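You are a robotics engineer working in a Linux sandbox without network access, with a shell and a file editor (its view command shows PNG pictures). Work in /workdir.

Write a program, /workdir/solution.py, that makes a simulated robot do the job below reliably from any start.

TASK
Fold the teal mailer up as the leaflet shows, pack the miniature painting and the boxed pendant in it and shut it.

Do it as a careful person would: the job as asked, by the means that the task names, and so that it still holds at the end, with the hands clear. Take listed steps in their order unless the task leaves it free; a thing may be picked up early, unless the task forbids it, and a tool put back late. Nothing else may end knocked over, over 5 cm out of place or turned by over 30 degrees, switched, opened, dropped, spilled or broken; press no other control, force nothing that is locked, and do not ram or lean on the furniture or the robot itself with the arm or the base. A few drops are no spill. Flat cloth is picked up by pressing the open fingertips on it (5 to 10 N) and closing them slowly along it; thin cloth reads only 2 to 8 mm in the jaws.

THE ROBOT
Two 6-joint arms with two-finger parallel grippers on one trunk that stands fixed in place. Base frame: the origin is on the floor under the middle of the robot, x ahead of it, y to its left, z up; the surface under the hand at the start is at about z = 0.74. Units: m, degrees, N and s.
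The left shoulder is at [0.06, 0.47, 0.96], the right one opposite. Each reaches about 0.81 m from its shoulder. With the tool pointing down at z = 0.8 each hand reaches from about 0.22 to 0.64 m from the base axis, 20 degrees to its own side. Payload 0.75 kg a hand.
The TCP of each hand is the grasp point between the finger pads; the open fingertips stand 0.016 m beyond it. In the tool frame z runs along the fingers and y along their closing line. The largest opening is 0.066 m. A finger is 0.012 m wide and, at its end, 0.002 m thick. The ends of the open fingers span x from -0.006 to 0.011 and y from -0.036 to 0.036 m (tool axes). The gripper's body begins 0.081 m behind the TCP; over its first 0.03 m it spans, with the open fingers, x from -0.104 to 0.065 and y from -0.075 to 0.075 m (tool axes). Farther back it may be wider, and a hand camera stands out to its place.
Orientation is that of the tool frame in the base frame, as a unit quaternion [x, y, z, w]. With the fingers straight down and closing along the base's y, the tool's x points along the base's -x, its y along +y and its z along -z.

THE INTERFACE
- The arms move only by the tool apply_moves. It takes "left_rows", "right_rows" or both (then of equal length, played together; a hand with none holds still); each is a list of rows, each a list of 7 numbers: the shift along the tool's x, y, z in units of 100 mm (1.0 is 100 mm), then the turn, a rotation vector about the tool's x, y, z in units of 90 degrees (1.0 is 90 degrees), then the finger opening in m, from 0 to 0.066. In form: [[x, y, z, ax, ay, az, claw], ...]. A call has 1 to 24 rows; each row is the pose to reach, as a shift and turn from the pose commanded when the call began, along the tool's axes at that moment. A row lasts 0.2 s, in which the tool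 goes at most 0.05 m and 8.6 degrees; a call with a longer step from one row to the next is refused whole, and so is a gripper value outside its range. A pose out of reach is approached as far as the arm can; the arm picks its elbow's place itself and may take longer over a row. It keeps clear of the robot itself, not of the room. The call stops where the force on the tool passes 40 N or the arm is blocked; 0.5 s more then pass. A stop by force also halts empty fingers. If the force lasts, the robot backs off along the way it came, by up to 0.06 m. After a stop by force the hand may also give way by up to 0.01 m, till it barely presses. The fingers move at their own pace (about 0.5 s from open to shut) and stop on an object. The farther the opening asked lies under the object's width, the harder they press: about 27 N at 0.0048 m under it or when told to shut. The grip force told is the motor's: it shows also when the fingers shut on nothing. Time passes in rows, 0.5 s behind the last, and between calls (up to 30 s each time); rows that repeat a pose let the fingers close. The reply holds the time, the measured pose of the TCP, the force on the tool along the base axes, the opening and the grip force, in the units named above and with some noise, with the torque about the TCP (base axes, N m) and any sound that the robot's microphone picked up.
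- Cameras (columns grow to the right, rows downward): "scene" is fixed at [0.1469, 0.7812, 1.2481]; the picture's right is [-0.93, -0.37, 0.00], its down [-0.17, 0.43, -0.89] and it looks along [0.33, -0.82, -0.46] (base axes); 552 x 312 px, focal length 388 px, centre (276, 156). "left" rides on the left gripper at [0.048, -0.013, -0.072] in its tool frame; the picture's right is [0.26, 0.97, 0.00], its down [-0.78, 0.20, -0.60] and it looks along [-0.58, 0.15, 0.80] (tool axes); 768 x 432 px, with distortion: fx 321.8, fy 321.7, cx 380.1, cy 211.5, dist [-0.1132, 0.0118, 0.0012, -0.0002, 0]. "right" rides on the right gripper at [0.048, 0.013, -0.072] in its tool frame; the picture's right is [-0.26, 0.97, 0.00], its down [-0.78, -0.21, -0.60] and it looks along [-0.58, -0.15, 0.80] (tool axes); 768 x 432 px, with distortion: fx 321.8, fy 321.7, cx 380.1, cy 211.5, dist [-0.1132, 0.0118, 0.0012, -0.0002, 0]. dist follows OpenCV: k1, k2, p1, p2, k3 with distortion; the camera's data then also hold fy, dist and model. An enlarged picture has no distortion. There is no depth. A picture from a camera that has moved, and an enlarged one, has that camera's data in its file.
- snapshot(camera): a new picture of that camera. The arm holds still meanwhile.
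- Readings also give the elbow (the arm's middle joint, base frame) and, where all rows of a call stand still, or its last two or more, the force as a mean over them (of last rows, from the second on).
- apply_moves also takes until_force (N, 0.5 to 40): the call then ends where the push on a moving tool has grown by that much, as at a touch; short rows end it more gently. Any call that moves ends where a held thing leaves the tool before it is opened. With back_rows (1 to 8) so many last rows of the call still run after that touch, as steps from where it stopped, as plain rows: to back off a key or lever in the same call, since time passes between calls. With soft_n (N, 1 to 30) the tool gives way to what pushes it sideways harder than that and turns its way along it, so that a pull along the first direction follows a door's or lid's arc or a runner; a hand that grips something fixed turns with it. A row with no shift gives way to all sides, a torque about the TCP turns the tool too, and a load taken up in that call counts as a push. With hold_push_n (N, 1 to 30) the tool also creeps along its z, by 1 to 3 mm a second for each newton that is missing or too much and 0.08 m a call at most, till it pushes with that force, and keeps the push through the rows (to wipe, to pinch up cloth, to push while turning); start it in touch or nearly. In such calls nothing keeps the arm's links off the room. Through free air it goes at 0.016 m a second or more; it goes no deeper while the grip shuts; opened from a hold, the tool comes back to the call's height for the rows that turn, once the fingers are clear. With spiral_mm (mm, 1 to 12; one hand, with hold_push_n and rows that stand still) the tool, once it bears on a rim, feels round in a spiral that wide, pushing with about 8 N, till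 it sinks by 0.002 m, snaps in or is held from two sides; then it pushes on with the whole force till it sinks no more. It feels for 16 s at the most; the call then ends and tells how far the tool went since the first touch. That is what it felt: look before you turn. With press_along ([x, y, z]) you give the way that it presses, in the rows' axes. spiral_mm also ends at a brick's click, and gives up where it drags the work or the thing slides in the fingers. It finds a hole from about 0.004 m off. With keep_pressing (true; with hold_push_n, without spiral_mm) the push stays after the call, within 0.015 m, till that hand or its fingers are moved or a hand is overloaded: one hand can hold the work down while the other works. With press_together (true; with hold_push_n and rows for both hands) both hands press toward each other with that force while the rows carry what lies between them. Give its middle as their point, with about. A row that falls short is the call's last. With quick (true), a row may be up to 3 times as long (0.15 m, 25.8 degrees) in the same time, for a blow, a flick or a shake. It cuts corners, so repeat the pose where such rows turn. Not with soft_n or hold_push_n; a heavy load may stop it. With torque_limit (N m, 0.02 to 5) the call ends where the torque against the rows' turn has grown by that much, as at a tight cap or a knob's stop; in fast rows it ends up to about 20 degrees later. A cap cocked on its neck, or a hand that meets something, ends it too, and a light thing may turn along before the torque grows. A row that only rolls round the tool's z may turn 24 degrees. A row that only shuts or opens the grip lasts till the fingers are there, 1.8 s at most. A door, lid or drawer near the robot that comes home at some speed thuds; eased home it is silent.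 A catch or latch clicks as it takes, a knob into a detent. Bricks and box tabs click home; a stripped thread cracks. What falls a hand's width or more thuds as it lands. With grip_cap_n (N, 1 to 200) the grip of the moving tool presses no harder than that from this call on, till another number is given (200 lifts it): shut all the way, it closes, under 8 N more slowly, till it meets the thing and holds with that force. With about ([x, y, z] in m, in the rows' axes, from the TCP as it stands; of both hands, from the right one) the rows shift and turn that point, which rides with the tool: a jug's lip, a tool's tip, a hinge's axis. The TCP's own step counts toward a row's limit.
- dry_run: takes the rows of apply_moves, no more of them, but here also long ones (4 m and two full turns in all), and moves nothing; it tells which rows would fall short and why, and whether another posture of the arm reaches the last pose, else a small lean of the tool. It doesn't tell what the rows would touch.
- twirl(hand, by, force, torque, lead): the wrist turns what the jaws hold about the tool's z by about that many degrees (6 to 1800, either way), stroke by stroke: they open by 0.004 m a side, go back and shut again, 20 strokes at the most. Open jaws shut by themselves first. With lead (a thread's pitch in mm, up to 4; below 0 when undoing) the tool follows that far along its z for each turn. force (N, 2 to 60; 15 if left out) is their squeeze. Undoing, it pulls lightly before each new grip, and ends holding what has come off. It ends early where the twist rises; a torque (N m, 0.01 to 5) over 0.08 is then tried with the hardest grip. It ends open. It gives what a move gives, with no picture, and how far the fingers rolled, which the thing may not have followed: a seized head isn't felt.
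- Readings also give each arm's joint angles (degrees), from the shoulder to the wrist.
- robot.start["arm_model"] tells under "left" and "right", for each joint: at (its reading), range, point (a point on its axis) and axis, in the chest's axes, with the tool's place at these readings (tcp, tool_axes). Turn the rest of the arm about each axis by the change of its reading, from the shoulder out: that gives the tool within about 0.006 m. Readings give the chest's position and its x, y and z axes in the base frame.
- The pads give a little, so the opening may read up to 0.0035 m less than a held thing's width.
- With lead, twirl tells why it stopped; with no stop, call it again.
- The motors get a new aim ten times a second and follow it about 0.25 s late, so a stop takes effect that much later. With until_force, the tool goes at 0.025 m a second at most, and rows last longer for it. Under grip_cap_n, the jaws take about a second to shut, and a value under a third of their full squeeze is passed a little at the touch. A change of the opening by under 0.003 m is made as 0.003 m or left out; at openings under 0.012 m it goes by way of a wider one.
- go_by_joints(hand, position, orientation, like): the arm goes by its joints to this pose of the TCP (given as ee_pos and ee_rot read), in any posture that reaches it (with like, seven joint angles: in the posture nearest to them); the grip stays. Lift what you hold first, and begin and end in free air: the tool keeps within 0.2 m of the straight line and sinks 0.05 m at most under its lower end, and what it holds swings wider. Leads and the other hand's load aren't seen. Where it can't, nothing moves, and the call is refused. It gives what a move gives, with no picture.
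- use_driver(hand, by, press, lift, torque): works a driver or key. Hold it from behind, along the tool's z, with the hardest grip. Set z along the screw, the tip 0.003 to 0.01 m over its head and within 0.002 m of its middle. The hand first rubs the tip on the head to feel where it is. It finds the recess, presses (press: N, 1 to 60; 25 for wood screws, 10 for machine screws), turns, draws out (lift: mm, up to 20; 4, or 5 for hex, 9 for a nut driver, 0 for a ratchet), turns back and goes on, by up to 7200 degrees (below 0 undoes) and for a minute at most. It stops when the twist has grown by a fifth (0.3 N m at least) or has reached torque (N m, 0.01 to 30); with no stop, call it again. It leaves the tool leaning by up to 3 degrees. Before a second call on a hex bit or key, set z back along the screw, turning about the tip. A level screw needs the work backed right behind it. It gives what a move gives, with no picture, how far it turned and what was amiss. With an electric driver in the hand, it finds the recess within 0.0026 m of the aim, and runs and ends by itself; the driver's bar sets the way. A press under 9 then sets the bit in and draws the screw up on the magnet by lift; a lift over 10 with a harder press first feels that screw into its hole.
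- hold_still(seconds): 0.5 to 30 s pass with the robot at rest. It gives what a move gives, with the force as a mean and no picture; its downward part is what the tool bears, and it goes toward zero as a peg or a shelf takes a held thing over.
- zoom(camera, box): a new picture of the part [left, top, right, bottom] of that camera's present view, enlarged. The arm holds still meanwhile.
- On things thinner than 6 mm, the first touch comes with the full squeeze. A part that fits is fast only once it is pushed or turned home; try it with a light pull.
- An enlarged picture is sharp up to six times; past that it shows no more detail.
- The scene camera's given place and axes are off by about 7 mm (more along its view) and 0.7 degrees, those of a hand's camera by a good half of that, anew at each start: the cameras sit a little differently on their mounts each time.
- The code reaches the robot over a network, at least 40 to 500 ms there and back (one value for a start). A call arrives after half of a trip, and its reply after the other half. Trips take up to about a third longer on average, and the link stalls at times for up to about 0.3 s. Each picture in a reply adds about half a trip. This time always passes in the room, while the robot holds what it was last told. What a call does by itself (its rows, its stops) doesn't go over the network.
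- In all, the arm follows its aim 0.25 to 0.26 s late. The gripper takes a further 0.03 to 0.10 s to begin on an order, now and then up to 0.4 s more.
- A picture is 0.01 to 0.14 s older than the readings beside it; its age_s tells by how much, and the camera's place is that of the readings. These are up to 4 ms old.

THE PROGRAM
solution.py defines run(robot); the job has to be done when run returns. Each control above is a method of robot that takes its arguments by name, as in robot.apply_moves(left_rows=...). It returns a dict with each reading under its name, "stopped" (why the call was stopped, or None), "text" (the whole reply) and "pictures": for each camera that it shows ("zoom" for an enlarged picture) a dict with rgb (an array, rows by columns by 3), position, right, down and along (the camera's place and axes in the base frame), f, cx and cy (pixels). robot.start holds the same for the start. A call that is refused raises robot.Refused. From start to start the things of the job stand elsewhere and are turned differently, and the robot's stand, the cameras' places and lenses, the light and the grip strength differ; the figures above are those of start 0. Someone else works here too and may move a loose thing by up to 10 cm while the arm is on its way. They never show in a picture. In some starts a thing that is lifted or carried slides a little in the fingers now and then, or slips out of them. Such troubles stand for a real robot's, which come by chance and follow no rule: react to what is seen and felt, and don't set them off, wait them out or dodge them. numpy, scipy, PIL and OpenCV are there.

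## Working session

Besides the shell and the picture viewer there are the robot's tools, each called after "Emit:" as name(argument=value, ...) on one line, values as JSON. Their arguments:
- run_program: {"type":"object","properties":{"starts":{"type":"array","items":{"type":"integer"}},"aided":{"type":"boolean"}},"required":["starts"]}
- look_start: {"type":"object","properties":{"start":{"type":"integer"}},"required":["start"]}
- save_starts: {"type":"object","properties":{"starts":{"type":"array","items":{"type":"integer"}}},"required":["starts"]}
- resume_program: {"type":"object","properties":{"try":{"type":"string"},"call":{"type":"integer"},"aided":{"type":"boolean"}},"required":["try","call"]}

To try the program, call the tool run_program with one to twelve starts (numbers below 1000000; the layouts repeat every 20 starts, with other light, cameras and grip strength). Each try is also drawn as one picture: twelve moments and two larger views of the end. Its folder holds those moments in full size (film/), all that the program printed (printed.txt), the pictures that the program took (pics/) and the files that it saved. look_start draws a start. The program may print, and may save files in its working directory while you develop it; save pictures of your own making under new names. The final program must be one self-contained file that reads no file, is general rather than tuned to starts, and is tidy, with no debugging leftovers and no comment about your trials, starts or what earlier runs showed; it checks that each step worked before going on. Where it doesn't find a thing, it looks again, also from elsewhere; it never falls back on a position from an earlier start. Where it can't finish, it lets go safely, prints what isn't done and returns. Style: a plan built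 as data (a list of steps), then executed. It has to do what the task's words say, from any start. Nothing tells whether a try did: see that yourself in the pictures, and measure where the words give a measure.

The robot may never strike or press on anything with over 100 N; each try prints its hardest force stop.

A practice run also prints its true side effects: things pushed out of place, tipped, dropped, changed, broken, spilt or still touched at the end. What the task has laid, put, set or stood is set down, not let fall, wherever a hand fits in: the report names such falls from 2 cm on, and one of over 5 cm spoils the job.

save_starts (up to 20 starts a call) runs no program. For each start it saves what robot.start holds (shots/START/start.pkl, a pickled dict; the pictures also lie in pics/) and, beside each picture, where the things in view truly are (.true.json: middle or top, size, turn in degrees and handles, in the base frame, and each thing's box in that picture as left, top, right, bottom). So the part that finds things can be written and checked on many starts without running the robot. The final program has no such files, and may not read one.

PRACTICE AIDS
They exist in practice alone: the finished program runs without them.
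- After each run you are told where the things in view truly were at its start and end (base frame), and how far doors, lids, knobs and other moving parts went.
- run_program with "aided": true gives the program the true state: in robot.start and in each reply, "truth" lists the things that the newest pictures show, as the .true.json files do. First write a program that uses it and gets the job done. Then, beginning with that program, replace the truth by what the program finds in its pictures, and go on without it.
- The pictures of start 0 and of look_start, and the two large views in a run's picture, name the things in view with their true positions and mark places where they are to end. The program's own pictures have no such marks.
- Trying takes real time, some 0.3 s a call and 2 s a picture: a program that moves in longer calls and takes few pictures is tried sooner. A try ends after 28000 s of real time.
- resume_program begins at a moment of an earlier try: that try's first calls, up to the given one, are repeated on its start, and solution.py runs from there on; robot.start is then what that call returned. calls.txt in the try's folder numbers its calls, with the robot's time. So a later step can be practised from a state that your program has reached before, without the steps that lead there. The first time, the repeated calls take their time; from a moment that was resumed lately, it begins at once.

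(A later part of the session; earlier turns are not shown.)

```bash
cd /workdir; md5sum solution.py tmp/final_071.py; wc -l solution.py dev/*.py; ls runs | tail -30; cat runs/071_start1003/printed.txt; ls runs/071_start1003 runs/071_start1003/film; ls runs/071_start1003/pics | wc -l
```

```text
30bf29cf4763e3c432eaf5cb61930a0d  solution.py
30bf29cf4763e3c432eaf5cb61930a0d  tmp/final_071.py
  1768 solution.py
    54 dev/aid.py
   299 dev/bench.py
    16 dev/c1.py
   258 dev/core.py
   230 dev/core_046.py
   129 dev/dbg.py
    21 dev/e1.py
    18 dev/e10.py
    20 dev/e11.py
     7 dev/e12.py
    25 dev/e13.py
    21 dev/e14.py
    28 dev/e15.py
    25 dev/e16.py
    22 dev/e17.py
    19 dev/e18.py
    17 dev/e19.py
    24 dev/e2.py
    12 dev/e20.py
    21 dev/e21.py
    31 dev/e22.py
    36 dev/e23.py
    35 dev/e24.py
    23 dev/e3.py
    19 dev/e4.py
    21 dev/e5.py
    19 dev/e6.py
    20 dev/e7.py
    26 dev/e8.py
    28 dev/e9.py
    50 dev/geo.py
    45 dev/h6.py
   895 dev/job.py
    31 dev/lib0.py
    81 dev/lib1.py
   109 dev/lib2.py
     7 dev/loc.py
    28 dev/off.py
    77 dev/s1.py
    87 dev/s1b.py
   108 dev/s2.py
   178 dev/s3.py
   275 dev/s4.py
   275 dev/s4_ok046.py
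   316 dev/see.py
   166 dev/sim.py
    67 dev/vis.py
    16 dev/vt.py
  6103 total
068_start52
068_start54
068_start55
068_start58
068_start59
069_start55
070_start60
070_start61
070_start62
070_start64
070_start65
070_start67
070_start70
070_start73
070_start75
070_start77
070_start78
070_start79
071_start1003
071_start1008
071_start1009
071_start1010
071_start1011
071_start1012
071_start1013
071_start1014
071_start1015
071_start1016
071_start1017
071_start1018
roll the left side in: stopped in row 2 (left hand): the force on the tool passed its limit at 40 N (the readings are from after the stop); the commanded pose is now the measured one
roll the left side in: the mailer cannot be made out
roll the left side in: the mailer cannot be made out
roll the left side in: the mailer cannot be made out
roll the left side in: the mailer cannot be made out
roll the left side in: the mailer cannot be made out
Not done: roll the left side in; crease the right side; roll the right side in; fold the right lid wing; fold the left lid wing; pack the miniature painting; pack the boxed pendant; bend the tuck flap; shut the lid
runs/071_start1003:
calls.txt
film
film.png
pics
printed.txt
solution.py

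runs/071_start1003/film:
00_0s.png
01_43s.png
02_67s.png
03_107s.png
04_167s.png
05_245s.png
06_307s.png
07_425s.png
08_586s.png
09_761s.png
10_846s.png
11_967s.png
350
```

View /workdir/runs/071_start1003/film.png

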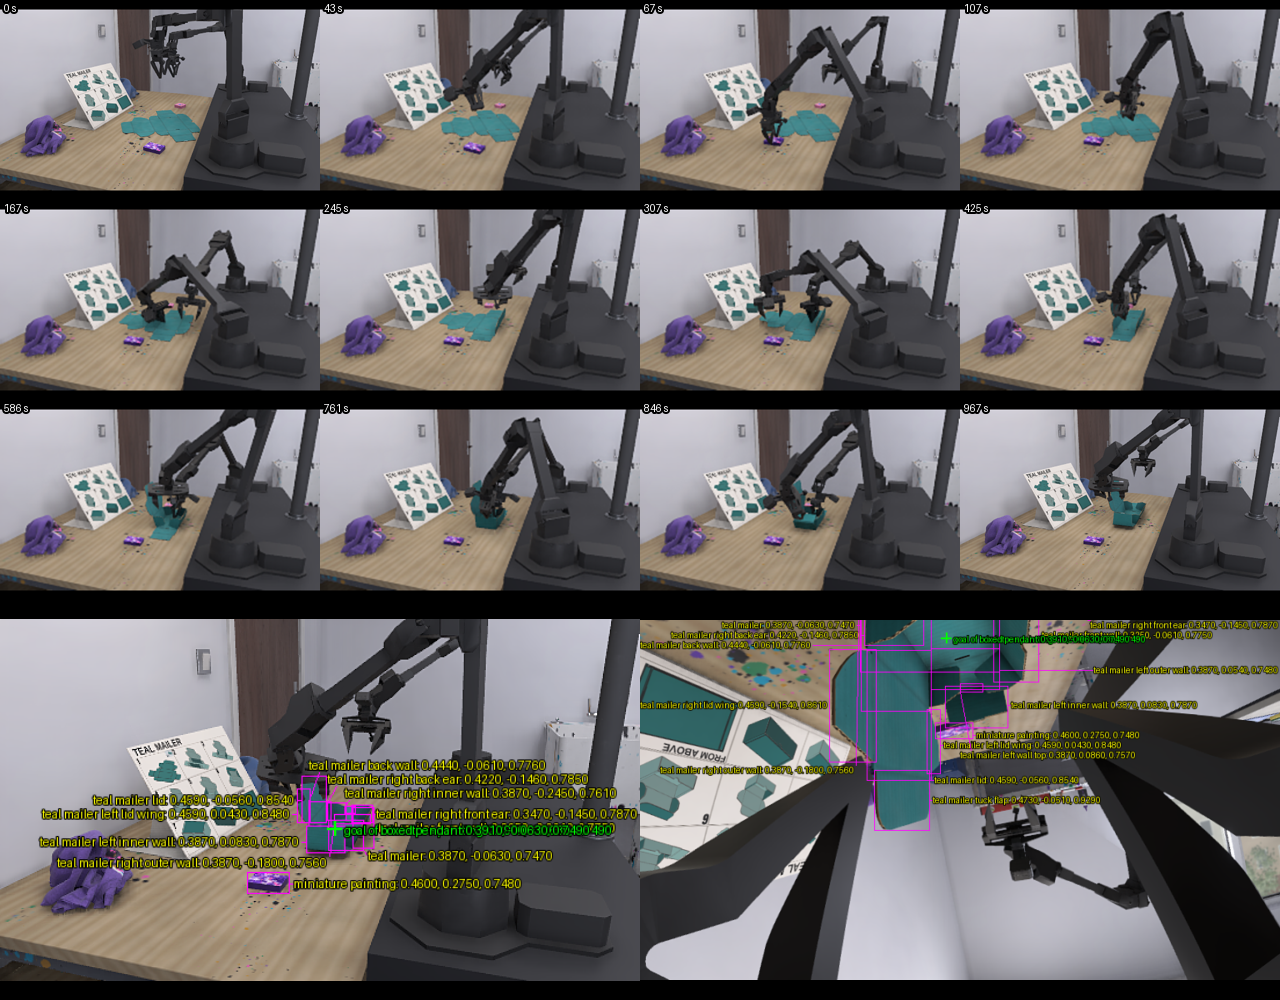

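```bash
cd /workdir; wc -l runs/071_start1003/calls.txt; grep -n -i "stop\|force" runs/071_start1003/calls.txt | head; tail -150 runs/071_start1003/calls.txt | cut -c1-170
```

```text
536 runs/071_start1003/calls.txt
387 724.8 s apply_moves
388 724.9 s zoom
389 725.0 s snapshot
390 730.7 s apply_moves
391 734.0 s apply_moves
392 735.2 s apply_moves
393 736.2 s apply_moves
394 738.4 s apply_moves
395 740.5 s apply_moves
396 745.9 s apply_moves
397 749.5 s apply_moves
398 749.5 s zoom
399 749.8 s snapshot
400 754.3 s apply_moves
401 758.1 s apply_moves
402 760.7 s apply_moves
403 761.6 s apply_moves
404 763.0 s apply_moves
405 764.0 s apply_moves
406 764.9 s apply_moves
407 766.3 s apply_moves
408 769.7 s apply_moves
409 775.6 s apply_moves
410 777.0 s apply_moves
411 778.2 s apply_moves
412 779.1 s apply_moves
413 780.5 s apply_moves
414 782.3 s apply_moves
415 783.9 s apply_moves
416 785.3 s apply_moves
417 787.1 s apply_moves
418 789.5 s apply_moves
419 794.9 s apply_moves
420 795.9 s apply_moves
421 795.9 s zoom
422 796.0 s snapshot
423 796.1 s snapshot
424 800.6 s apply_moves
425 801.6 s apply_moves
426 803.0 s apply_moves
427 804.8 s apply_moves
428 806.8 s apply_moves
429 811.4 s apply_moves
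430 811.5 s zoom
431 811.6 s snapshot
432 811.7 s snapshot
433 817.8 s apply_moves
434 819.1 s apply_moves
435 820.7 s apply_moves
436 820.8 s zoom
437 820.9 s snapshot
438 822.2 s apply_moves
439 823.2 s apply_moves
440 824.9 s apply_moves
441 825.0 s zoom
442 825.1 s snapshot
443 829.0 s apply_moves
444 831.0 s apply_moves
445 832.2 s apply_moves
446 833.8 s apply_moves
447 836.0 s apply_moves
448 839.7 s apply_moves
449 839.8 s zoom
450 839.9 s snapshot
451 845.6 s apply_moves
452 849.0 s apply_moves
453 850.2 s apply_moves
454 851.1 s apply_moves
455 853.3 s apply_moves
456 855.3 s apply_moves
457 860.7 s apply_moves
458 864.1 s apply_moves
459 864.1 s zoom
460 864.2 s snapshot
461 867.6 s apply_moves
462 867.6 s zoom
463 867.7 s snapshot
464 872.0 s apply_moves
465 872.0 s zoom
466 872.1 s snapshot
467 875.8 s apply_moves
468 881.6 s apply_moves
469 883.4 s apply_moves
470 888.8 s apply_moves
471 891.0 s apply_moves
472 893.5 s apply_moves
473 895.3 s apply_moves
474 896.0 s apply_moves
475 898.0 s apply_moves
476 899.6 s apply_moves
477 901.0 s apply_moves
478 902.8 s apply_moves
479 905.1 s apply_moves
480 910.5 s apply_moves
481 911.3 s apply_moves
482 911.3 s zoom
483 911.4 s snapshot
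484 911.6 s snapshot
485 916.5 s apply_moves
486 916.6 s zoom
487 916.7 s snapshot
488 916.8 s snapshot
489 921.6 s apply_moves
490 921.7 s zoom
491 921.8 s snapshot
492 921.9 s snapshot
493 922.8 s zoom
494 922.9 s snapshot
495 923.1 s snapshot
496 927.8 s apply_moves
497 927.9 s zoom
498 928.0 s snapshot
499 928.1 s snapshot
500 932.7 s apply_moves
501 932.8 s zoom
502 932.9 s snapshot
503 933.0 s snapshot
504 933.9 s zoom
505 934.0 s snapshot
506 934.1 s snapshot
507 938.9 s apply_moves
508 939.1 s zoom
509 939.2 s snapshot
510 939.3 s snapshot
511 943.9 s apply_moves
512 944.0 s zoom
513 944.1 s snapshot
514 944.2 s snapshot
515 945.1 s zoom
516 945.4 s snapshot
517 945.5 s snapshot
518 950.2 s apply_moves
519 950.3 s zoom
520 950.4 s snapshot
521 950.5 s snapshot
522 955.2 s apply_moves
523 955.3 s zoom
524 955.4 s snapshot
525 955.6 s snapshot
526 956.5 s zoom
527 956.6 s snapshot
528 956.7 s snapshot
529 961.5 s apply_moves
530 961.6 s zoom
531 961.7 s snapshot
532 961.8 s snapshot
533 966.8 s apply_moves
534 966.8 s zoom
535 966.9 s snapshot
536 967.0 s snapshot
```

```bash
cd /workdir; grep -n "^def \|^class \|    def " dev/core.py dev/see.py dev/bench.py dev/job.py
```

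```text
dev/core.py:19:class Trouble(Exception):
dev/core.py:23:class Cramped(Trouble):
dev/core.py:27:def turn(axis, deg):
dev/core.py:32:def rot_z(a):
dev/core.py:37:def rot_y(a):
dev/core.py:42:def yawed(deg):
dev/core.py:46:def heading(deg):
dev/core.py:50:def cos(deg):
dev/core.py:54:def sin(deg):
dev/core.py:58:def shoulder(side):
dev/core.py:62:def rotation(vector):
dev/core.py:66:def chain(side, q, trim=np.zeros(12)):
dev/core.py:81:def forward(side, q, trim=np.zeros(12)):
dev/core.py:85:def inverse(side, p, R, trim=np.zeros(12)):
dev/core.py:99:def friction_lag(q, way):
dev/core.py:109:class Hand:
dev/core.py:112:    def __init__(self, side):
dev/core.py:121:    def read(self, reply):
dev/core.py:126:    def restart(self, command):
dev/core.py:130:    def pose(self):
dev/core.py:133:    def joints(self, p, R):
dev/core.py:136:    def lead_with(self, R, way):
dev/core.py:140:    def lever(self, gap=None):
dev/core.py:143:    def tip(self):
dev/core.py:147:    def aim(self):
dev/core.py:151:    def jacobian(self, q):
dev/core.py:155:    def missing_push(self):
dev/core.py:160:    def path(self, stops, speed=0.03, spin=6, rest=0):
dev/core.py:175:    def swing(self, p=None, R=None, gap=None):
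dev/core.py:184:    def states(self, rows):
dev/core.py:194:    def rows(self, states):
dev/core.py:205:class Arms:
dev/core.py:208:    def __init__(self, robot):
dev/core.py:216:    def take(self, reply):
dev/core.py:223:    def dwell(self, seconds):
dev/core.py:226:    def play(self, paths, **options):
dev/core.py:250:    def go(self, hand, *stops, speed=0.03, spin=6, rest=0, **options):
dev/core.py:253:    def fly(self, *moves):
dev/see.py:3:def rectangle(x0, x1, y0, y1):
dev/see.py:7:def mailer_parts():
dev/see.py:29:def teal(r, g, b):
dev/see.py:33:def purple(r, g, b):
dev/see.py:41:def pink(r, g, b):
dev/see.py:45:def disc(size):
dev/see.py:49:def unit(v):
dev/see.py:53:def sample(image, uv, outside=0):
dev/see.py:60:class View:
dev/see.py:63:    def __init__(self, picture, trim, hand=None):
dev/see.py:76:    def settle(self, slip=None):
dev/see.py:93:    def pixels(self, points):
dev/see.py:103:    def shows(self, colour):
dev/see.py:117:class Thing:
dev/see.py:120:    def __init__(self, name, colour, thickness, parts, cut=False):
dev/see.py:127:        def inside(p, outline):
dev/see.py:149:    def centre(self):
dev/see.py:153:    def yaw(self):
dev/see.py:156:    def __getitem__(self, name):
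dev/see.py:159:    def bend(self, hinges, deg):
dev/see.py:162:    def point(self, name, x, y):
dev/see.py:166:    def frames(self):
dev/see.py:183:    def placed(self, rows, frames=None):
dev/see.py:188:    def cast(self, origin, rays, frames):
dev/see.py:201:    def match(self, view, radius, only=None, overlaps=True):
dev/see.py:245:    def evidence(self, views, only=None, radius=3, overlaps=False):
dev/see.py:250:    def search(self, views, reach, step, swing, stride):
dev/see.py:262:    def cover(self, views):
dev/see.py:267:    def carried(self, hinges):
dev/see.py:270:    def scan(self, views, hinges, options, only):
dev/see.py:279:    def fit(self, views, spread, radii, slip=(0.0006, 0.15), trims=(), only=None):
dev/see.py:309:class Item(Thing):
dev/see.py:312:    def __init__(self, name, colour, width, length, height):
dev/bench.py:24:def beside(hand, x, y, z):
dev/bench.py:28:def leaning(camera, toward, by):
dev/bench.py:33:def facing(tip, target):
dev/bench.py:40:class Frame:
dev/bench.py:43:    def __init__(self, mailer, side):
dev/bench.py:47:    def axes(self):
dev/bench.py:50:    def along(self, *vector):
dev/bench.py:53:    def at(self, *point):
dev/bench.py:56:    def local(self, point):
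dev/bench.py:59:    def lean(self, toward, by, camera):
dev/bench.py:62:    def tool(self, line, back, aside, camera):
dev/bench.py:68:class Bench(Arms):
dev/bench.py:71:    def __init__(self, robot):
dev/bench.py:86:    def play(self, paths, **options):
dev/bench.py:91:    def withdraw(self, *hands, lookout=LOOKOUTS[0], target=None):
dev/bench.py:102:    def watch_side(self, hand):
dev/bench.py:105:    def release(self):
dev/bench.py:111:    def hand_view(self, hand):
dev/bench.py:114:    def scene_view(self, thing, margin):
dev/bench.py:123:    def find_blank(self, views):
dev/bench.py:139:    def calibrate(self, views):
dev/bench.py:144:        def agrees(view):
dev/bench.py:167:    def map_table(self, views):
dev/bench.py:193:    def room_at(self, points):
dev/bench.py:196:    def spread(self):
dev/bench.py:199:    def doubt(self, hinges, expected, options):
dev/bench.py:205:    def read_mailer(self, views):
dev/bench.py:230:    def look(self):
dev/bench.py:243:    def is_inside(self, item):
dev/bench.py:246:    def read_item(self, item, views, reach, spots=()):
dev/bench.py:269:    def find(self, item):
dev/bench.py:291:    def peek(self, hand, item):
dev/job.py:19:def swung(hinge, point, deg):
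dev/job.py:24:def posed(points, poses):
dev/job.py:31:def up(deg):
dev/job.py:36:def squared(R, item):
dev/job.py:42:def wrist_allows(hand, item, R):
dev/job.py:48:def side_hinges(hand):
dev/job.py:52:class Job(Bench):
dev/job.py:55:    def __init__(self, robot):
dev/job.py:65:    def survey(self):
dev/job.py:98:    def choose_places(self):
dev/job.py:118:    def route(self, place):
dev/job.py:127:    def clearance(self, points, item):
dev/job.py:135:    def is_handy(self, item):
dev/job.py:139:    def lies_ready(self, name):
dev/job.py:145:    def parking_place(self, hand, item):
dev/job.py:153:    def move_aside(self, name):
dev/job.py:165:    def pick(self, hand, item, R):
dev/job.py:167:        def grip():
dev/job.py:187:    def set_down(self, hand, place):
dev/job.py:193:    def lies_at(self, place, leeway=0.008):
dev/job.py:198:    def drag(self, place):
dev/job.py:233:    def tow(self, route):
dev/job.py:238:        def stop(height, gap=0.003):
dev/job.py:258:    def has_shifted(self):
dev/job.py:266:    def worker(self, side, hold):
dev/job.py:270:        def is_within(mm):
dev/job.py:290:    def braced(self, hand, *stops, speed):
dev/job.py:300:    def track(self, hand, stops, speed, most, leeway=0.016):
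dev/job.py:309:    def catch(self, hand, edge, outward, R, push):
dev/job.py:320:    def is_bent(self, name, least):
dev/job.py:324:    def is_lifted(self, name, x, y, least):
dev/job.py:330:    def crease_front_wall(self):
dev/job.py:343:    def fold_front_wall(self):
dev/job.py:349:        def stop(angle):
dev/job.py:372:    def behind_lid(self, box, angle, force=0, overlap=15):
dev/job.py:381:    def reach_behind_lid(self, hand, angle):
dev/job.py:389:    def crease_back_wall(self):
dev/job.py:394:        def stop(angle, force):
dev/job.py:411:    def lift_back_wall(self):
dev/job.py:424:    def fold_back_wall(self):
dev/job.py:437:    def is_upright(self, wall):
dev/job.py:440:    def straighten_front_wall(self, side):
dev/job.py:452:    def straighten_back_wall(self, side):
dev/job.py:462:    def lid_pose(self):
dev/job.py:467:    def lid_is_clear(self):
dev/job.py:472:    def straighten_lid(self, side):
dev/job.py:476:        def stop(angle, force=0):
dev/job.py:489:    def fold_ear(self, side, end):
dev/job.py:497:        def stop(angle, off=0, force=0):
dev/job.py:516:    def crease_side(self, side):
dev/job.py:530:    def roll_side(self, side):
dev/job.py:537:        def tool(lean):
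dev/job.py:540:        def stop(angle, radius, lean, force, gap=None):
dev/job.py:582:    def scoop_side(self, hand):
dev/job.py:594:    def seat_side(self, hand, R):
dev/job.py:615:    def press_side(self, hand):
dev/job.py:625:    def is_rolled(self, side):
dev/job.py:630:    def has_clicked(self, side):
dev/job.py:633:    def is_locked(self, side):
dev/job.py:645:    def fold_wing(self, side):
dev/job.py:651:        def stop(angle):
dev/job.py:673:    def is_packed(self, name):
dev/job.py:683:    def pack(self, name):
dev/job.py:701:    def lid_worker(self):
dev/job.py:705:    def bend_tuck_flap(self):
dev/job.py:710:        def stop(angle, radius=22, gap=0.003, down=0):
dev/job.py:734:    def shut_lid(self):
dev/job.py:739:        def wedge(lid, flap, radius=41, slack=0, share=1):
dev/job.py:746:        def on_top(lid, lean, force):
dev/job.py:777:    def is_shut(self):
dev/job.py:783:    def relax(self, hand):
dev/job.py:789:    def let_go(self, hand):
dev/job.py:801:    def back_off(self, hand):
dev/job.py:806:    def recover(self):
dev/job.py:817:    def carry_out(self, step):
dev/job.py:847:def make_plan():
dev/job.py:848:    def fold(text, action, hinge, least, place=None, **more):
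dev/job.py:851:    def draw(text, place, tries):
dev/job.py:885:def run(robot):
```

```bash
cd /workdir; sed -n 1,64p dev/job.py; sed -n 256,330p dev/job.py; sed -n 512,645p dev/job.py; sed -n 777,895p dev/job.py
```

```text
X, Y, Z = np.eye(3)
FRONT_HINGE, BACK_HINGE = ((0, -51.4, 1.5), -X), ((0, 51.6, 1.5), X)
SIDE_HINGE, INNER_HINGE = ((88.3, 0, 1.5), -Y), ((149, 0, 1.5), -Y)
DRAG_SPOTS = [(118, 0), (118, 35), (118, -35), (103, 76), (103, -76), (55, 150)]
# Where the wrists (of the hand that lifts the lid, and of the other) and the lowest parts of the hands get to
# while the front and back wall are raised.
LEAD_WRISTS = [(154, 187, 216), (89, 118, 178), (170, -70, 290)]
OTHER_WRISTS = [(-13, -13, 215), (-32, -60, 250), (-100, -15, 240)]
LOW_PARTS = [(-7, -160), (-62, -160)]
STAND = 0.186
LID_ANGLES = [(lid, flap) for lid, flap in product(range(-5, 95, 3), range(24, 113, 8))
              if lid < 66 or 165 < lid + flap < 184]
SIDE_ANGLES = [(outer, *rolled) for outer in range(0, 91, 10)
               for rolled in ((8, 8), (20, 30), (45, 45), (30, 80), (60, 60), (70, 80), (89, 89))]


def swung(hinge, point, deg):
    origin, axis = hinge
    return origin + turn(axis, deg) @ (np.array(point, float) - origin)


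def posed(points, poses):
    """These points (mm, mailer frame) at each pose (x, y, yaw) of the mailer."""
    c, s = np.cos(poses[..., 2:]), np.sin(poses[..., 2:])
    x, y, z = np.divide([(*p, 0)[:3] for p in points], 1000).T
    return np.stack([poses[..., :1] + c * x - s * y, poses[..., 1:2] + s * x + c * y, TABLE + z + 0 * c], -1)


def up(deg):
    """Along a flap that is tipped this far from upright toward the front."""
    return np.array([0, -sin(deg), cos(deg)])


def squared(R, item):
    """By how many degrees these tool axes have to turn to close across the item."""
    turned = np.degrees(item.state[2] - np.arctan2(R[1, 1], R[0, 1]))
    return (turned + item.symmetry / 2) % item.symmetry - item.symmetry / 2


def wrist_allows(hand, item, R):
    """Whether the wrist can roll far enough to grip the item from these tool axes."""
    roll = hand.joints(item.centre + 0.11 * Z, yawed(squared(R, item)) @ R)[5]
    return -165 < hand.side * np.degrees(roll) < 0


def side_hinges(hand):
    return [f'{hand.name} {part}' for part in ('outer wall', 'wall top', 'inner wall')]


class Job(Bench):
    """The steps of the job, and the tests that tell whether each is done."""

    def __init__(self, robot):
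        super().__init__(robot)
        self.outline = np.unique(self.mailer.rims[::6, 1:3] * 1000, axis=0)
        self.surveyed, self.lid_sank, self.lead = False, False, 1
        self.places, self.slots, self.clicks_before = {}, {}, {}
        self.dragged = set()    # walls that other folds may have pulled outward
        self.vantages = cycle([SIDE_LOOKOUT, *LOOKOUTS])

    # Getting ready

        self.withdraw(hand)

    def has_shifted(self):
        """Look again, and tell whether the mailer lies elsewhere than was thought."""
        before = self.mailer.state[:3].copy()
        self.look()
        return np.linalg.norm((self.mailer.state[:3] - before) * [1, 1, 0.12]) > 0.007

    # Holding and pushing

    def worker(self, side, hold):
        """The hand on this side, once the other one pins the mailer."""
        hand, (lean, gap, push, way) = self.hands[-side], HOLDS[hold]

        def is_within(mm):
            self.look()
            return np.linalg.norm(hand.box.local(hand.tip())[:2] - way[3][:2]) < mm

        if (self.holder, self.holding) != (hand, hold) or not is_within(12 if push else 4):
            self.release()
            self.look()
            box, hand.finger = hand.box, 0
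            self.fly((hand, box.at(way[0]), box.lean(*lean), gap))
            self.fly((hand, box.at(way[1])))
            if self.has_shifted():
                self.fly((hand, box.at(way[1]), box.lean(*lean)))
            self.fly((hand, box.at(way[2])))
            self.go(hand, (box.at(way[3]),), speed=0.005)
            self.go(hand, (None, None, None, -push * Z), rest=1)
            self.holder, self.holding = hand, hold
        if not is_within(12):
            raise Trouble('the holding finger is not on its spot')
        return self.hands[side]

    def braced(self, hand, *stops, speed):
        """Go through the stops while the holding hand leans against the push."""
        paths, holder = {hand: hand.path(stops, speed)}, self.holder
        if holder:
            back = holder.box.along(Y)
            share = 0.5 * np.outer(back, back) if self.holding == 'behind' else np.diag([0.7, 0.7, 0])
            paths[holder] = [(holder.aim(), holder.goal[1], holder.gap, holder.push * Z - share @ push)
                             for *_, push in paths[hand]]
        self.play(paths)

    def track(self, hand, stops, speed, most, leeway=0.016):
        """Go through the stops, adding what force was missing at the one before."""
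        extra = np.zeros(3)
        for p, R, gap, push in stops:
            self.braced(hand, (p, R, gap, push + extra), speed=speed)
            extra = np.clip(extra + 0.65 * hand.missing_push(), -most, most)
            if np.linalg.norm(hand.tip() - hand.aim()) > leeway:
                raise Trouble(f'the {hand.name} hand is held up')

    def catch(self, hand, edge, outward, R, push):
        """Set an open finger down beside a flap's edge and press it against the edge."""
        box, out, edge = hand.box, 7 * heading(outward), np.array([*edge, 0.0])
        hand.lead_with(R, box.along(out))
        self.fly((hand, box.at(edge + out + 40 * Z), R, OPEN))
        self.fly((hand, box.at(edge + out + 6 * Z)))
        self.go(hand, (box.at(edge + out - Z), None, None, -3 * Z), speed=0.003)
        edge[2] = min(box.local(hand.tip())[2] - 0.8, 2)
        self.braced(hand, (box.at(edge), None, None, box.along(push) * min(1, 5 / np.linalg.norm(push)) - 3 * Z),
                    (None, None, None, box.along(push) - 4 * Z), speed=0.03)

    def is_bent(self, name, least):
        self.look()
        return self.mailer[name] >= least

    def is_lifted(self, name, x, y, least):
        self.look()
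        return self.mailer.point(name, x, y)[2] >= TABLE + least / 1000

    # The front and back wall

    def crease_front_wall(self):
        self.dwell(6)
        self.go(hand, *[stop(angle, 2) for angle in (130, 110, 90)], stop(80, 5), (box.at(150, 10 * sign, 70),), speed=0.015)
        self.watch_side(hand)

    def crease_side(self, side):
        """Push against the side's edge till its inner wall keeps off the table."""
        hand = self.worker(side, 'inside')
        box, edge, way = hand.box, (211, -26, -1), heading(182)
        self.fly((hand, box.at(215, -20, 100), box.tool(0, 7, -6, -1), OPEN))
        self.doubt(side_hinges(hand)[1:], 8, np.arange(0, 25, 1.5))
        self.catch(hand, edge[:2], 0, box.tool(0, 7, -6, -1), 9 * way)
        for angle in (10, 20, 30, 39, 48):
            push = box.along(way) * np.interp(angle, [25, 48], [9, 5])
            self.braced(hand, (box.at(swung(INNER_HINGE, edge, angle)), None, None, push), speed=0.005)
        self.braced(hand, (box.at(swung(INNER_HINGE, edge, 30)), None, None, box.along(way)), (box.at(222, -26, 25),),
                    (box.at(235, -26, 60),), speed=0.01)
        self.watch_side(hand)

    def roll_side(self, side):
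        """Raise the outer wall, roll the inner wall over the ears and pinch it home."""
        hand = self.hands[side]
        box, (outer, top, inner) = hand.box, side_hinges(hand)
        rolled, half_rolled = self.is_rolled(side), self.mailer[top] + self.mailer[inner] > 52
        self.clicks_before.setdefault(side, self.clicks)

        def tool(lean):
            return box.tool(0, lean, np.interp(lean, [0, 1, 6, 30], [-23, -25, -25, -3]), -1)

        def stop(angle, radius, lean, force, gap=None):
            out, over = np.array([cos(angle), 0, sin(angle)]), np.clip(angle - 30, angle / 3, 90)
            hinge = swung(((88.3, 0, 60.4), -Y), (88.3, -4 - 3 * (angle > 120), 67.4), over)
            point = hinge + radius * np.cross(out, Y) + 2.5 * out
            return box.at(point), tool(lean), gap or min(OPEN, (90.5 - point[0]) / cos(lean) / 1000), -box.along(out) * force

        if not rolled:
            self.worker(side, 'inside')
        self.doubt([outer, top, inner], (90, 89, 89), SIDE_ANGLES)
        self.dragged |= {'front wall', 'back wall'}
        if rolled:
            self.release()
            self.fly((hand, box.at(85, -25, 90), tool(0), 0.04))
            self.go(hand, (box.at(85, -8, 45),), (box.at(85, -4, 14),), speed=0.015)
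        else:
            if not half_rolled:
                self.scoop_side(hand)
                radius = 4      # the tip has to press close to the hinge, or the wrong crease gives
                for force in (2.5, 1.5, 1.5):
                    self.braced(hand, stop(32, radius, 36, force, 0.022), speed=0.004)
                    short = 1000 * (stop(32, 5.4, 36, 0)[0] - hand.tip()) @ box.along(-sin(32), 0, cos(32))
                    if abs(short) < 1.4:
                        break
                    radius += np.clip(short, -2, 3)
                for angle, farther, lean, force in ((45, 1, 34, 8), (65, 3, 29, 10)):
                    self.braced(hand, stop(angle, radius + farther, lean, force, 0.022), speed=0.004)
                first = [(90, 8.5, 24, 9), (105, 12, 21, 8)]
            else:
                hand.lead_with(tool(35), box.along(X))
                self.fly((hand, box.at(190, -4, 70), tool(35), OPEN))
                self.go(hand, (box.at(150, -4, 30),), (box.at(120, -4, 34),),
                        (box.at(91, -4, 36), None, None, box.along(-2 * X)), speed=0.008)
                hand.finger, first = -hand.finger, [(90, 4, 22, 8), (100, 5, 20, 18), (110, 9, 19, 12)]
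            for row in (*first, (118, 17, 18, 6), (133, 30, 12, 3.5)):
                self.braced(hand, stop(*row), speed=0.006)
            self.release()
            for row in ((145, 42, 6, 2), (152, 50, 1, 1)):
                self.go(hand, stop(*row), speed=0.006)
        self.seat_side(hand, tool(0))
        if self.is_rolled(side):
            self.press_side(hand)

    def scoop_side(self, hand):
        """Get a finger under the side's raised edge and swing the side up."""
        box = hand.box
        hand.lead_with(box.tool(0, 0, -5, -1), box.along(-X))
        self.fly((hand, box.at(240, -4, 60), box.tool(0, 36, -5, -1), 0.0))
        self.fly((hand, box.at(230, -4, 16)))
        self.fly((hand, box.at(224, -4, 6)))
        self.braced(hand, (box.at(207, -4, 6), None, None, box.along(-X)), speed=0.005)
        for angle, radius, lean in ((10, 116, 38), (20, 113, 42), (40, 110, 45), (60, 104, 45), (75, 92, 42), (88, 80, 38)):
            self.braced(hand, (box.at(swung(SIDE_HINGE, (88.3 + radius, -4, -1), angle)), box.tool(0, lean, -5, -1),
                               0.022 * (angle > 70), box.along(-2, 0, 0.6)), speed=0.01)

    def seat_side(self, hand, R):
        """Pinch the double wall shut and slide the grip down, which draws the tab into its slot."""
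        box, clicks = hand.box, self.clicks
        hand.lead_with(R, box.along(X))
        for height in (11, 10, 9, 9, 9, 9):
            self.go(hand, (box.at(90, -4, height), R, 0.0), rest=3)
            if hand.opening < 0.012:
                break
            self.go(hand, (None, None, hand.opening + 0.004), rest=1)
        else:
            raise Trouble(f'the {hand.name} inner wall is jammed')
        for grip, push in ((9, 10), (12, 17)):
            if self.clicks == clicks:
                lower = np.maximum(hand.tip() - 0.006 * Z, [-1, -1, TABLE + 0.008])
                self.go(hand, (lower, None, None, -push * Z), speed=0.002, rest=3, grip_cap_n=grip)
        self.go(hand, (None,))
        hand.finger, hand.gap, hand.goal = 0, 0.009, (hand.pose()[0], R)
        self.go(hand, (None, None, 0.02), (None, None, OPEN), rest=3, grip_cap_n=200)
        self.go(hand, (box.at(92, -6, 45),), (box.at(98, -15, 110),), speed=0.012)
        self.watch_side(hand)

    def press_side(self, hand):
        """Press on top of the double wall, to seat its tab fully."""
        box = hand.box
        self.fly((hand, box.at(110, -30, 100), box.tool(90, -22, 0, -1), 0.0))
        self.fly((hand, box.at(83, -5, 76)))
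        self.go(hand, (box.at(83, -4, 64),), speed=0.004)
        self.go(hand, (None, None, None, -16 * Z), rest=2)
        self.go(hand, (None,), (box.at(86, -20, 85),), (box.at(120, -40, 110),))
        self.withdraw(hand)

    def is_rolled(self, side):
        self.look()
        outer, top, inner = side_hinges(self.hands[side])
        return self.mailer[outer] > (66 if self.has_clicked(side) else 74) and self.mailer[top] + self.mailer[inner] > 116

    def has_clicked(self, side):
        return self.clicks > self.clicks_before.get(side, np.inf)

    def is_locked(self, side):
        """Whether the side stands rolled and its tab was heard to click."""
        if not (self.is_rolled(side) and self.has_clicked(side)):
            return False
        fixed = [*side_hinges(self.hands[side]), *(f'{HAND_OF[side]} {end} ear' for end in ('front', 'back'))]
        self.mailer.bend(fixed, [90, 92, 87, 89, 89])
        self.loose -= set(fixed)
        self.dragged.clear()
        return True

    # The contents and the lid

    def fold_wing(self, side):
    def is_shut(self):
        self.look()
        return self.lid_sank and self.mailer['back wall'] + self.mailer['lid'] > 172

    # Running the plan

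    def relax(self, hand):
        """Bring the command back to where the hand has got to."""
        hand.finger, hand.gap = 0, hand.load.width if hand.load else max(hand.opening, 0)
        hand.goal, hand.push = forward(hand.side, hand.command, hand.trim), np.zeros(3)
        self.go(hand, (hand.tip(), hand.pose()[1]), speed=0.015, spin=4)

    def let_go(self, hand):
        item = hand.load
        if item:
            place = self.parking_place(hand, item)
            self.go(hand, (np.r_[hand.aim()[:2], TABLE + 0.09],), speed=0.015)
            self.fly((hand, place + 0.09 * Z))
            self.go(hand, (place + 0.02 * Z,), speed=0.015)
            self.set_down(hand, place)
        elif hand is not self.holder and hand.gap > 0.0015:
            hand.squeeze = 0.0
            self.go(hand, (None, None, min(OPEN, hand.gap + 0.03)), rest=2, grip_cap_n=200)

    def back_off(self, hand):
        back = hand.aim() - 0.07 * hand.goal[1][:, 2]
        back[0] = max(back[0], min(hand.aim()[0], 0.3))
        self.go(hand, (back,), (np.maximum(back, [0.28, -1, TABLE + 0.1]),), speed=0.012)

    def recover(self):
        """Let go of everything, setting down what is carried, and take the hands to their lookouts."""
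        for hand in sorted(set(self.hands.values()) - self.watching, key=lambda hand: hand is self.holder):
            for move in (self.relax, self.let_go, self.back_off):
                with suppress(Trouble):
                    move(hand)
            if hand.load:
                raise Trouble(f'the {hand.load.name} cannot be set down')
            self.withdraw(hand)
        self.holder = None

    def carry_out(self, step):
        """Work at a step till its test is met; tell whether it is."""
        cramped = False
        for attempt in range(step.tries + 1):
            try:
                if set(self.hands.values()) - self.watching - {self.holder} and self.surveyed:
                    self.recover()
                if step.test[0](self, *step.test[1:]):
                    return True
                if attempt == step.tries:
                    break
                if step.place and not self.lies_at(step.place, 0.01 if cramped or attempt > 1 else 0.022):
                    self.drag(step.place)
                for helpful in step.first:
                    self.carry_out(helpful)
                step.action[0](self, *step.action[1:])
            except (Trouble, self.robot.Refused) as trouble:
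                print(f'{step.text}: {trouble}')
                if isinstance(trouble, Cramped) and step.place:
                    place, cramped = self.places[step.place], True
                    place[0] = max(place[0], min(self.mailer.state[0] + 0.012, 0.385))
        return False


# A step's action is repeated till its test is met. Before each try the mailer is drawn to its place, and the steps
# listed as first are seen to.
Step = namedtuple('Step', 'text action test place tries needed first', defaults=(None, 5, True, ()))
CONTENTS = ('miniature painting', 'boxed pendant')


def make_plan():
    def fold(text, action, hinge, least, place=None, **more):
        return Step(text, action, (Job.is_bent, hinge, least), place, **more)

    def draw(text, place, tries):
        return Step(text, (Job.drag, place), (Job.lies_at, place), tries=tries, needed=False)

    clear_away = [Step(f'move the {name} out of the way', (Job.move_aside, name), (Job.lies_ready, name)) for name in CONTENTS]
    plan = [Step('find the things', (Job.survey,), (lambda job: job.surveyed,)),
            *clear_away,
            draw('lay the mailer straight', 'flat', 7),
            fold('crease the front wall', (Job.crease_front_wall,), 'front wall', 3.5, 'flat'),
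            fold('fold the front wall up', (Job.fold_front_wall,), 'front wall', 72, 'flat'),
            fold('firm up the front wall', (Job.fold_front_wall,), 'front wall', 81, 'flat', tries=2, needed=False),
            Step('crease the back wall', (Job.crease_back_wall,), (Job.is_lifted, 'lid', 0, 197, 3), 'flat', needed=False),
            fold('lift the back wall', (Job.lift_back_wall,), 'back wall', 18, 'flat'),
            fold('fold the back wall up', (Job.fold_back_wall,), 'back wall', 68, 'flat'),
            draw('draw the mailer to the middle', 'home', 3),
            fold('firm up the back wall', (Job.fold_back_wall,), 'back wall', 80, 'home', tries=2, needed=False)]
    plan += [fold(f'fold the {HAND_OF[side]} {end} ear in', (Job.fold_ear, side, end),
                  f'{HAND_OF[side]} {end} ear', 76, 'home')
             for side in (1, -1) for end in ('back', 'front')]
    plan += clear_away
    for side, word in HAND_OF.items():
        upright = [Step(f'set the {wall} upright', (action, side), (Job.is_upright, wall), tries=2)
                   for wall, action in (('front wall', Job.straighten_front_wall), ('back wall', Job.straighten_back_wall))]
        upright.append(Step('set the lid upright', (Job.straighten_lid, side), (Job.lid_is_clear,), tries=2 * (side > 0)))
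        plan += [Step(f'crease the {word} side', (Job.crease_side, side),
                      (Job.is_lifted, f'{word} inner wall', side * 211, 0, 10), 'home'),
                 Step(f'roll the {word} side in', (Job.roll_side, side), (Job.is_locked, side), 'home', 6, first=upright)]
    plan.append(draw('bring the lid within reach', 'near', 3))
    plan += [fold(f'fold the {HAND_OF[side]} lid wing', (Job.fold_wing, side), f'{HAND_OF[side]} lid wing', 84)
             for side in (1, -1)]
    plan += [Step(f'pack the {name}', (Job.pack, name), (Job.is_packed, name), tries=7) for name in CONTENTS]
    return plan + [fold('bend the tuck flap', (Job.bend_tuck_flap,), 'tuck flap', 35),
                   Step('shut the lid', (Job.shut_lid,), (Job.is_shut,))]


def run(robot):
    job, plan = Job(robot), make_plan()
    for number, step in enumerate(plan):
        if not job.carry_out(step) and step.needed:
            try:
                job.recover()
            except (Trouble, robot.Refused) as trouble:
                print(f'The hands could not be drawn clear: {trouble}')
            print('Not done:', '; '.join(later.text for later in plan[number:] if later.needed))
            return
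    print('The mailer is folded, packed and shut.')
```

```bash
cd /workdir; sed -n 1,122p dev/bench.py; sed -n 193,243p dev/bench.py
```

```text
ARM_SPREAD = np.r_[np.radians([2, 1, 1, 3.5, 2, 2]), np.repeat([0.004, 0.005, 0.004, 0.007], 3)]
SCENE_SPREAD = np.r_[np.full(12, 1e-4), np.repeat([0.008, 0.012], 3)]
# For the right hand: fingertip (x, distance to its side, height), the camera's heading, where to and how far it leans.
SURVEY_POSES = [((0.32, 0.14, 0.17), 15, 270, 0), ((0.32, 0.15, 0.10), 0, 270, 45), ((0.35, 0.19, 0.10), 75, 345, 45),
                ((0.42, 0.19, 0.14), 165, 180, 45), ((0.46, 0.23, 0.17), 195, 255, 45)]
LOOKOUTS = [(0.32, 0.20, 0.17), (0.28, 0.21, 0.12), (0.38, 0.24, 0.20)]
SIDE_LOOKOUT = (0.32, 0.26, 0.17)
ITEM_LOOKOUTS = [(0.30, 0.28, 0.20), (0.30, 0.42, 0.20), (0.42, 0.34, 0.20)]
ALL_OVER = list(product((0.3, 0.48), (-0.45, -0.27, -0.09, 0.09, 0.27, 0.45)))
REACHING_IN = (270, 19, 90)
# Ways to keep the mailer in place with one hand: its lean, its opening, how hard it presses down, and its way to the
# spot, which is the last point.
HOLDS = {'front': ((49, 36, 175), 0.0, 22, [(100, 0, 110), (6, 22, 60), (6, 22, 12), (6, 22, 3)]),
         'middle': ((-40, 4, 56), 0.0, 22, [(120, -10, 120), (2, -4, 80), (2, -4, 12), (2, -4, 3)]),
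         'wall': ((12, 39, 137), 0.0, 22, [(160, -15, 120), (122, -12, 50), (122, -12, 12), (122, -12, 3)]),
         'inside': ((-35, 10, 89), 0.0, 22, [(190, -22, 130), (56, -24, 90), (46, -10, 12), (46, -10, 3)]),
         'box': ((270, 17, 90), 0.05, 22, [(130, -40, 150), (9, -24, 90), (9, -3, 12), (9, 0, 3)]),
         'behind': ((30, 62, 108), 0.0, 0, [(170, 70, 100), (100, 85, 55), (8, 70, 45), (8, 56, 45)])}
CELL, CORNER = 0.004, np.array([0.1, -0.62])


def beside(hand, x, y, z):
    return np.array([x, -hand.side * y, TABLE + z])


def leaning(camera, toward, by):
    """Tool axes: fingers down, the camera at this heading, then the whole leant over."""
    return turn(heading(toward + 90), by) @ yawed(camera) @ np.diag([1, -1, -1.0])


def facing(tip, target):
    """Tool axes at which the camera sees the target clear of the fingers."""
    back = tip - target
    toward = np.degrees(np.arctan2(back[1], back[0]))
    return leaning(toward, toward, np.degrees(np.arccos(unit(back)[2])) - 6)


class Frame:
    """The mailer's axes for one hand, in mm and degrees: x toward that hand's side, y toward the lid."""

    def __init__(self, mailer, side):
        self.mailer, self.side = mailer, side

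    @property
    def axes(self):
        return yawed(self.mailer.yaw) * [self.side, 1, 1]

    def along(self, *vector):
        return self.axes @ np.ravel(vector)

    def at(self, *point):
        return self.mailer.centre + self.along(*point) / 1000

    def local(self, point):
        return self.axes.T @ (point - self.mailer.centre) * 1000

    def lean(self, toward, by, camera):
        return self.axes @ leaning(camera, toward, by) * [1, self.side, 1]

    def tool(self, line, back, aside, camera):
        """Closing along this heading, leant back toward it and aside (+90), the camera on that side (1) or not (-1)."""
        return (self.axes @ yawed(line) @ turn([0, 1, 0], back) @ turn([1, 0, 0], -aside) @ leaning(90 * camera, 0, 0)
                * [1, self.side, 1])


class Bench(Arms):
    """The arms, and what the cameras tell of the things before them."""

    def __init__(self, robot):
        super().__init__(robot)
        self.mailer = Thing('mailer', teal, 3, mailer_parts(), cut=True)
        self.items = {item.name: item for item in (Item('miniature painting', purple, 51, 76, 17),
                                                   Item('boxed pendant', pink, 52, 52, 18))}
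        for hand in self.hands.values():
            hand.box = Frame(self.mailer, hand.side)
        self.scene_trim = np.zeros(18)
        self.overview = View(robot.start['pictures']['scene'], self.scene_trim)
        self.holder = self.holding = None   # the hand that pins the mailer, and how
        self.watching = set()   # hands that wait at a lookout
        self.loose = set()      # hinges that may drift
        self.doubts = {}        # hinges that have been worked: the angles that they may now have
        self.fresh = False      # whether nothing has moved since the last look

    def play(self, paths, **options):
        self.watching -= set(paths)
        self.fresh = False
        super().play(paths, **options)

    def withdraw(self, *hands, lookout=LOOKOUTS[0], target=None):
        target = self.mailer.centre * [1, 0.5, 1] + [0.02, 0, 0.03] if target is None else target
        moves = []
        for hand in hands:
            hand.finger, hand.squeeze = 0, 0.0
            tip = beside(hand, *lookout)
            moves.append((hand, tip, facing(tip, target), OPEN))
        if moves:
            self.fly(*moves)
        self.watching |= set(hands)

    def watch_side(self, hand):
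        self.withdraw(hand, lookout=SIDE_LOOKOUT, target=hand.box.at(130, 0, 0))

    def release(self):
        hand, self.holder = self.holder, None
        if hand:
            self.go(hand, (None,), *[(hand.box.at(point),) for point in HOLDS[self.holding][3][2::-1]])
            self.withdraw(hand)

    def hand_view(self, hand):
        return View(self.take(self.robot.snapshot(camera=hand.name))['pictures'][hand.name], hand.trim, hand)

    def scene_view(self, thing, margin):
        """The scene camera's picture, enlarged round this thing."""
        uv = self.overview.pixels(thing.placed(thing.rims))
        pad = margin * self.overview.f / np.linalg.norm(thing.centre - self.overview.place)
        size = np.array(self.overview.rgb.shape[:0:-1])
        low = np.clip(uv.min(0) - pad, 0, size - 50)
        box = [int(v) for v in (*low, *np.clip(uv.max(0) + pad, low + 50, size))]
        return View(self.take(self.robot.zoom(camera='scene', box=box))['pictures']['zoom'], self.scene_trim)

    def room_at(self, points):
        return sample(self.room, ((points[..., :2] - CORNER) / CELL)[..., ::-1])

    def spread(self):
        return np.r_[0.02, 0.02, 0.1, [0.07 if name in self.loose else 0.003 for name in self.mailer.names[1:]]]

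    def doubt(self, hinges, expected, options):
        """Note that these hinges are about to be worked, and at which angles they may end."""
        self.mailer.bend(hinges, expected)
        self.doubts[tuple(hinges)] = options
        self.loose |= set(hinges)

    def read_mailer(self, views):
        """Bring the mailer's state into line with these pictures, if they show it."""
        mailer, before, slip = self.mailer, self.mailer.state.copy(), (0.001, 0.2)
        open_hinges = [name for hinges in self.doubts for name in hinges]
        sure = ~mailer.carried(open_hinges)
        tipped = [mailer.names.index('back wall')] * bool(5 < mailer['back wall'] < 60)    # the lid outweighs the base
        for search, mailer.lying in product((None, (0.024, 0.004, 8, 2), (0.13, 0.01, 40, 5)), (0, *tipped)):
            if search:
                mailer.search(views, *search)
            mailer.fit(views, self.spread(), (12, 6, 3), slip, only=sure)
            good, tried = mailer.evidence(views, sure)
            if good > 0.6 * tried > 25:
                break
            mailer.state[:], mailer.lying = before, 0
            for view in views:
                view.settle(0)
        else:
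            return False
        for hinges in sorted(self.doubts, key=lambda names: mailer.names.index(names[0])):
            open_hinges = [name for name in open_hinges if name not in hinges]
            mailer.scan(views, hinges, self.doubts[hinges], ~mailer.carried(open_hinges))
        mailer.fit(views, self.spread(), (6, 3), slip)
        self.doubts, mailer.lying = {}, 0
        return True

    def look(self):
        """Find the mailer and its angles anew, from other lookouts too if need be."""
        for again, lookout in enumerate(LOOKOUTS):
            if self.fresh:
                return
            watchers = [hand for hand in self.hands.values() if hand in self.watching]
            if again:
                self.withdraw(*watchers, lookout=lookout)
            views = [self.scene_view(self.mailer, 0.12 if again else 0.04), *map(self.hand_view, watchers)]
            self.fresh = self.read_mailer(views)
        if not self.fresh:
            raise Trouble('the mailer cannot be made out')

    def is_inside(self, item):
```

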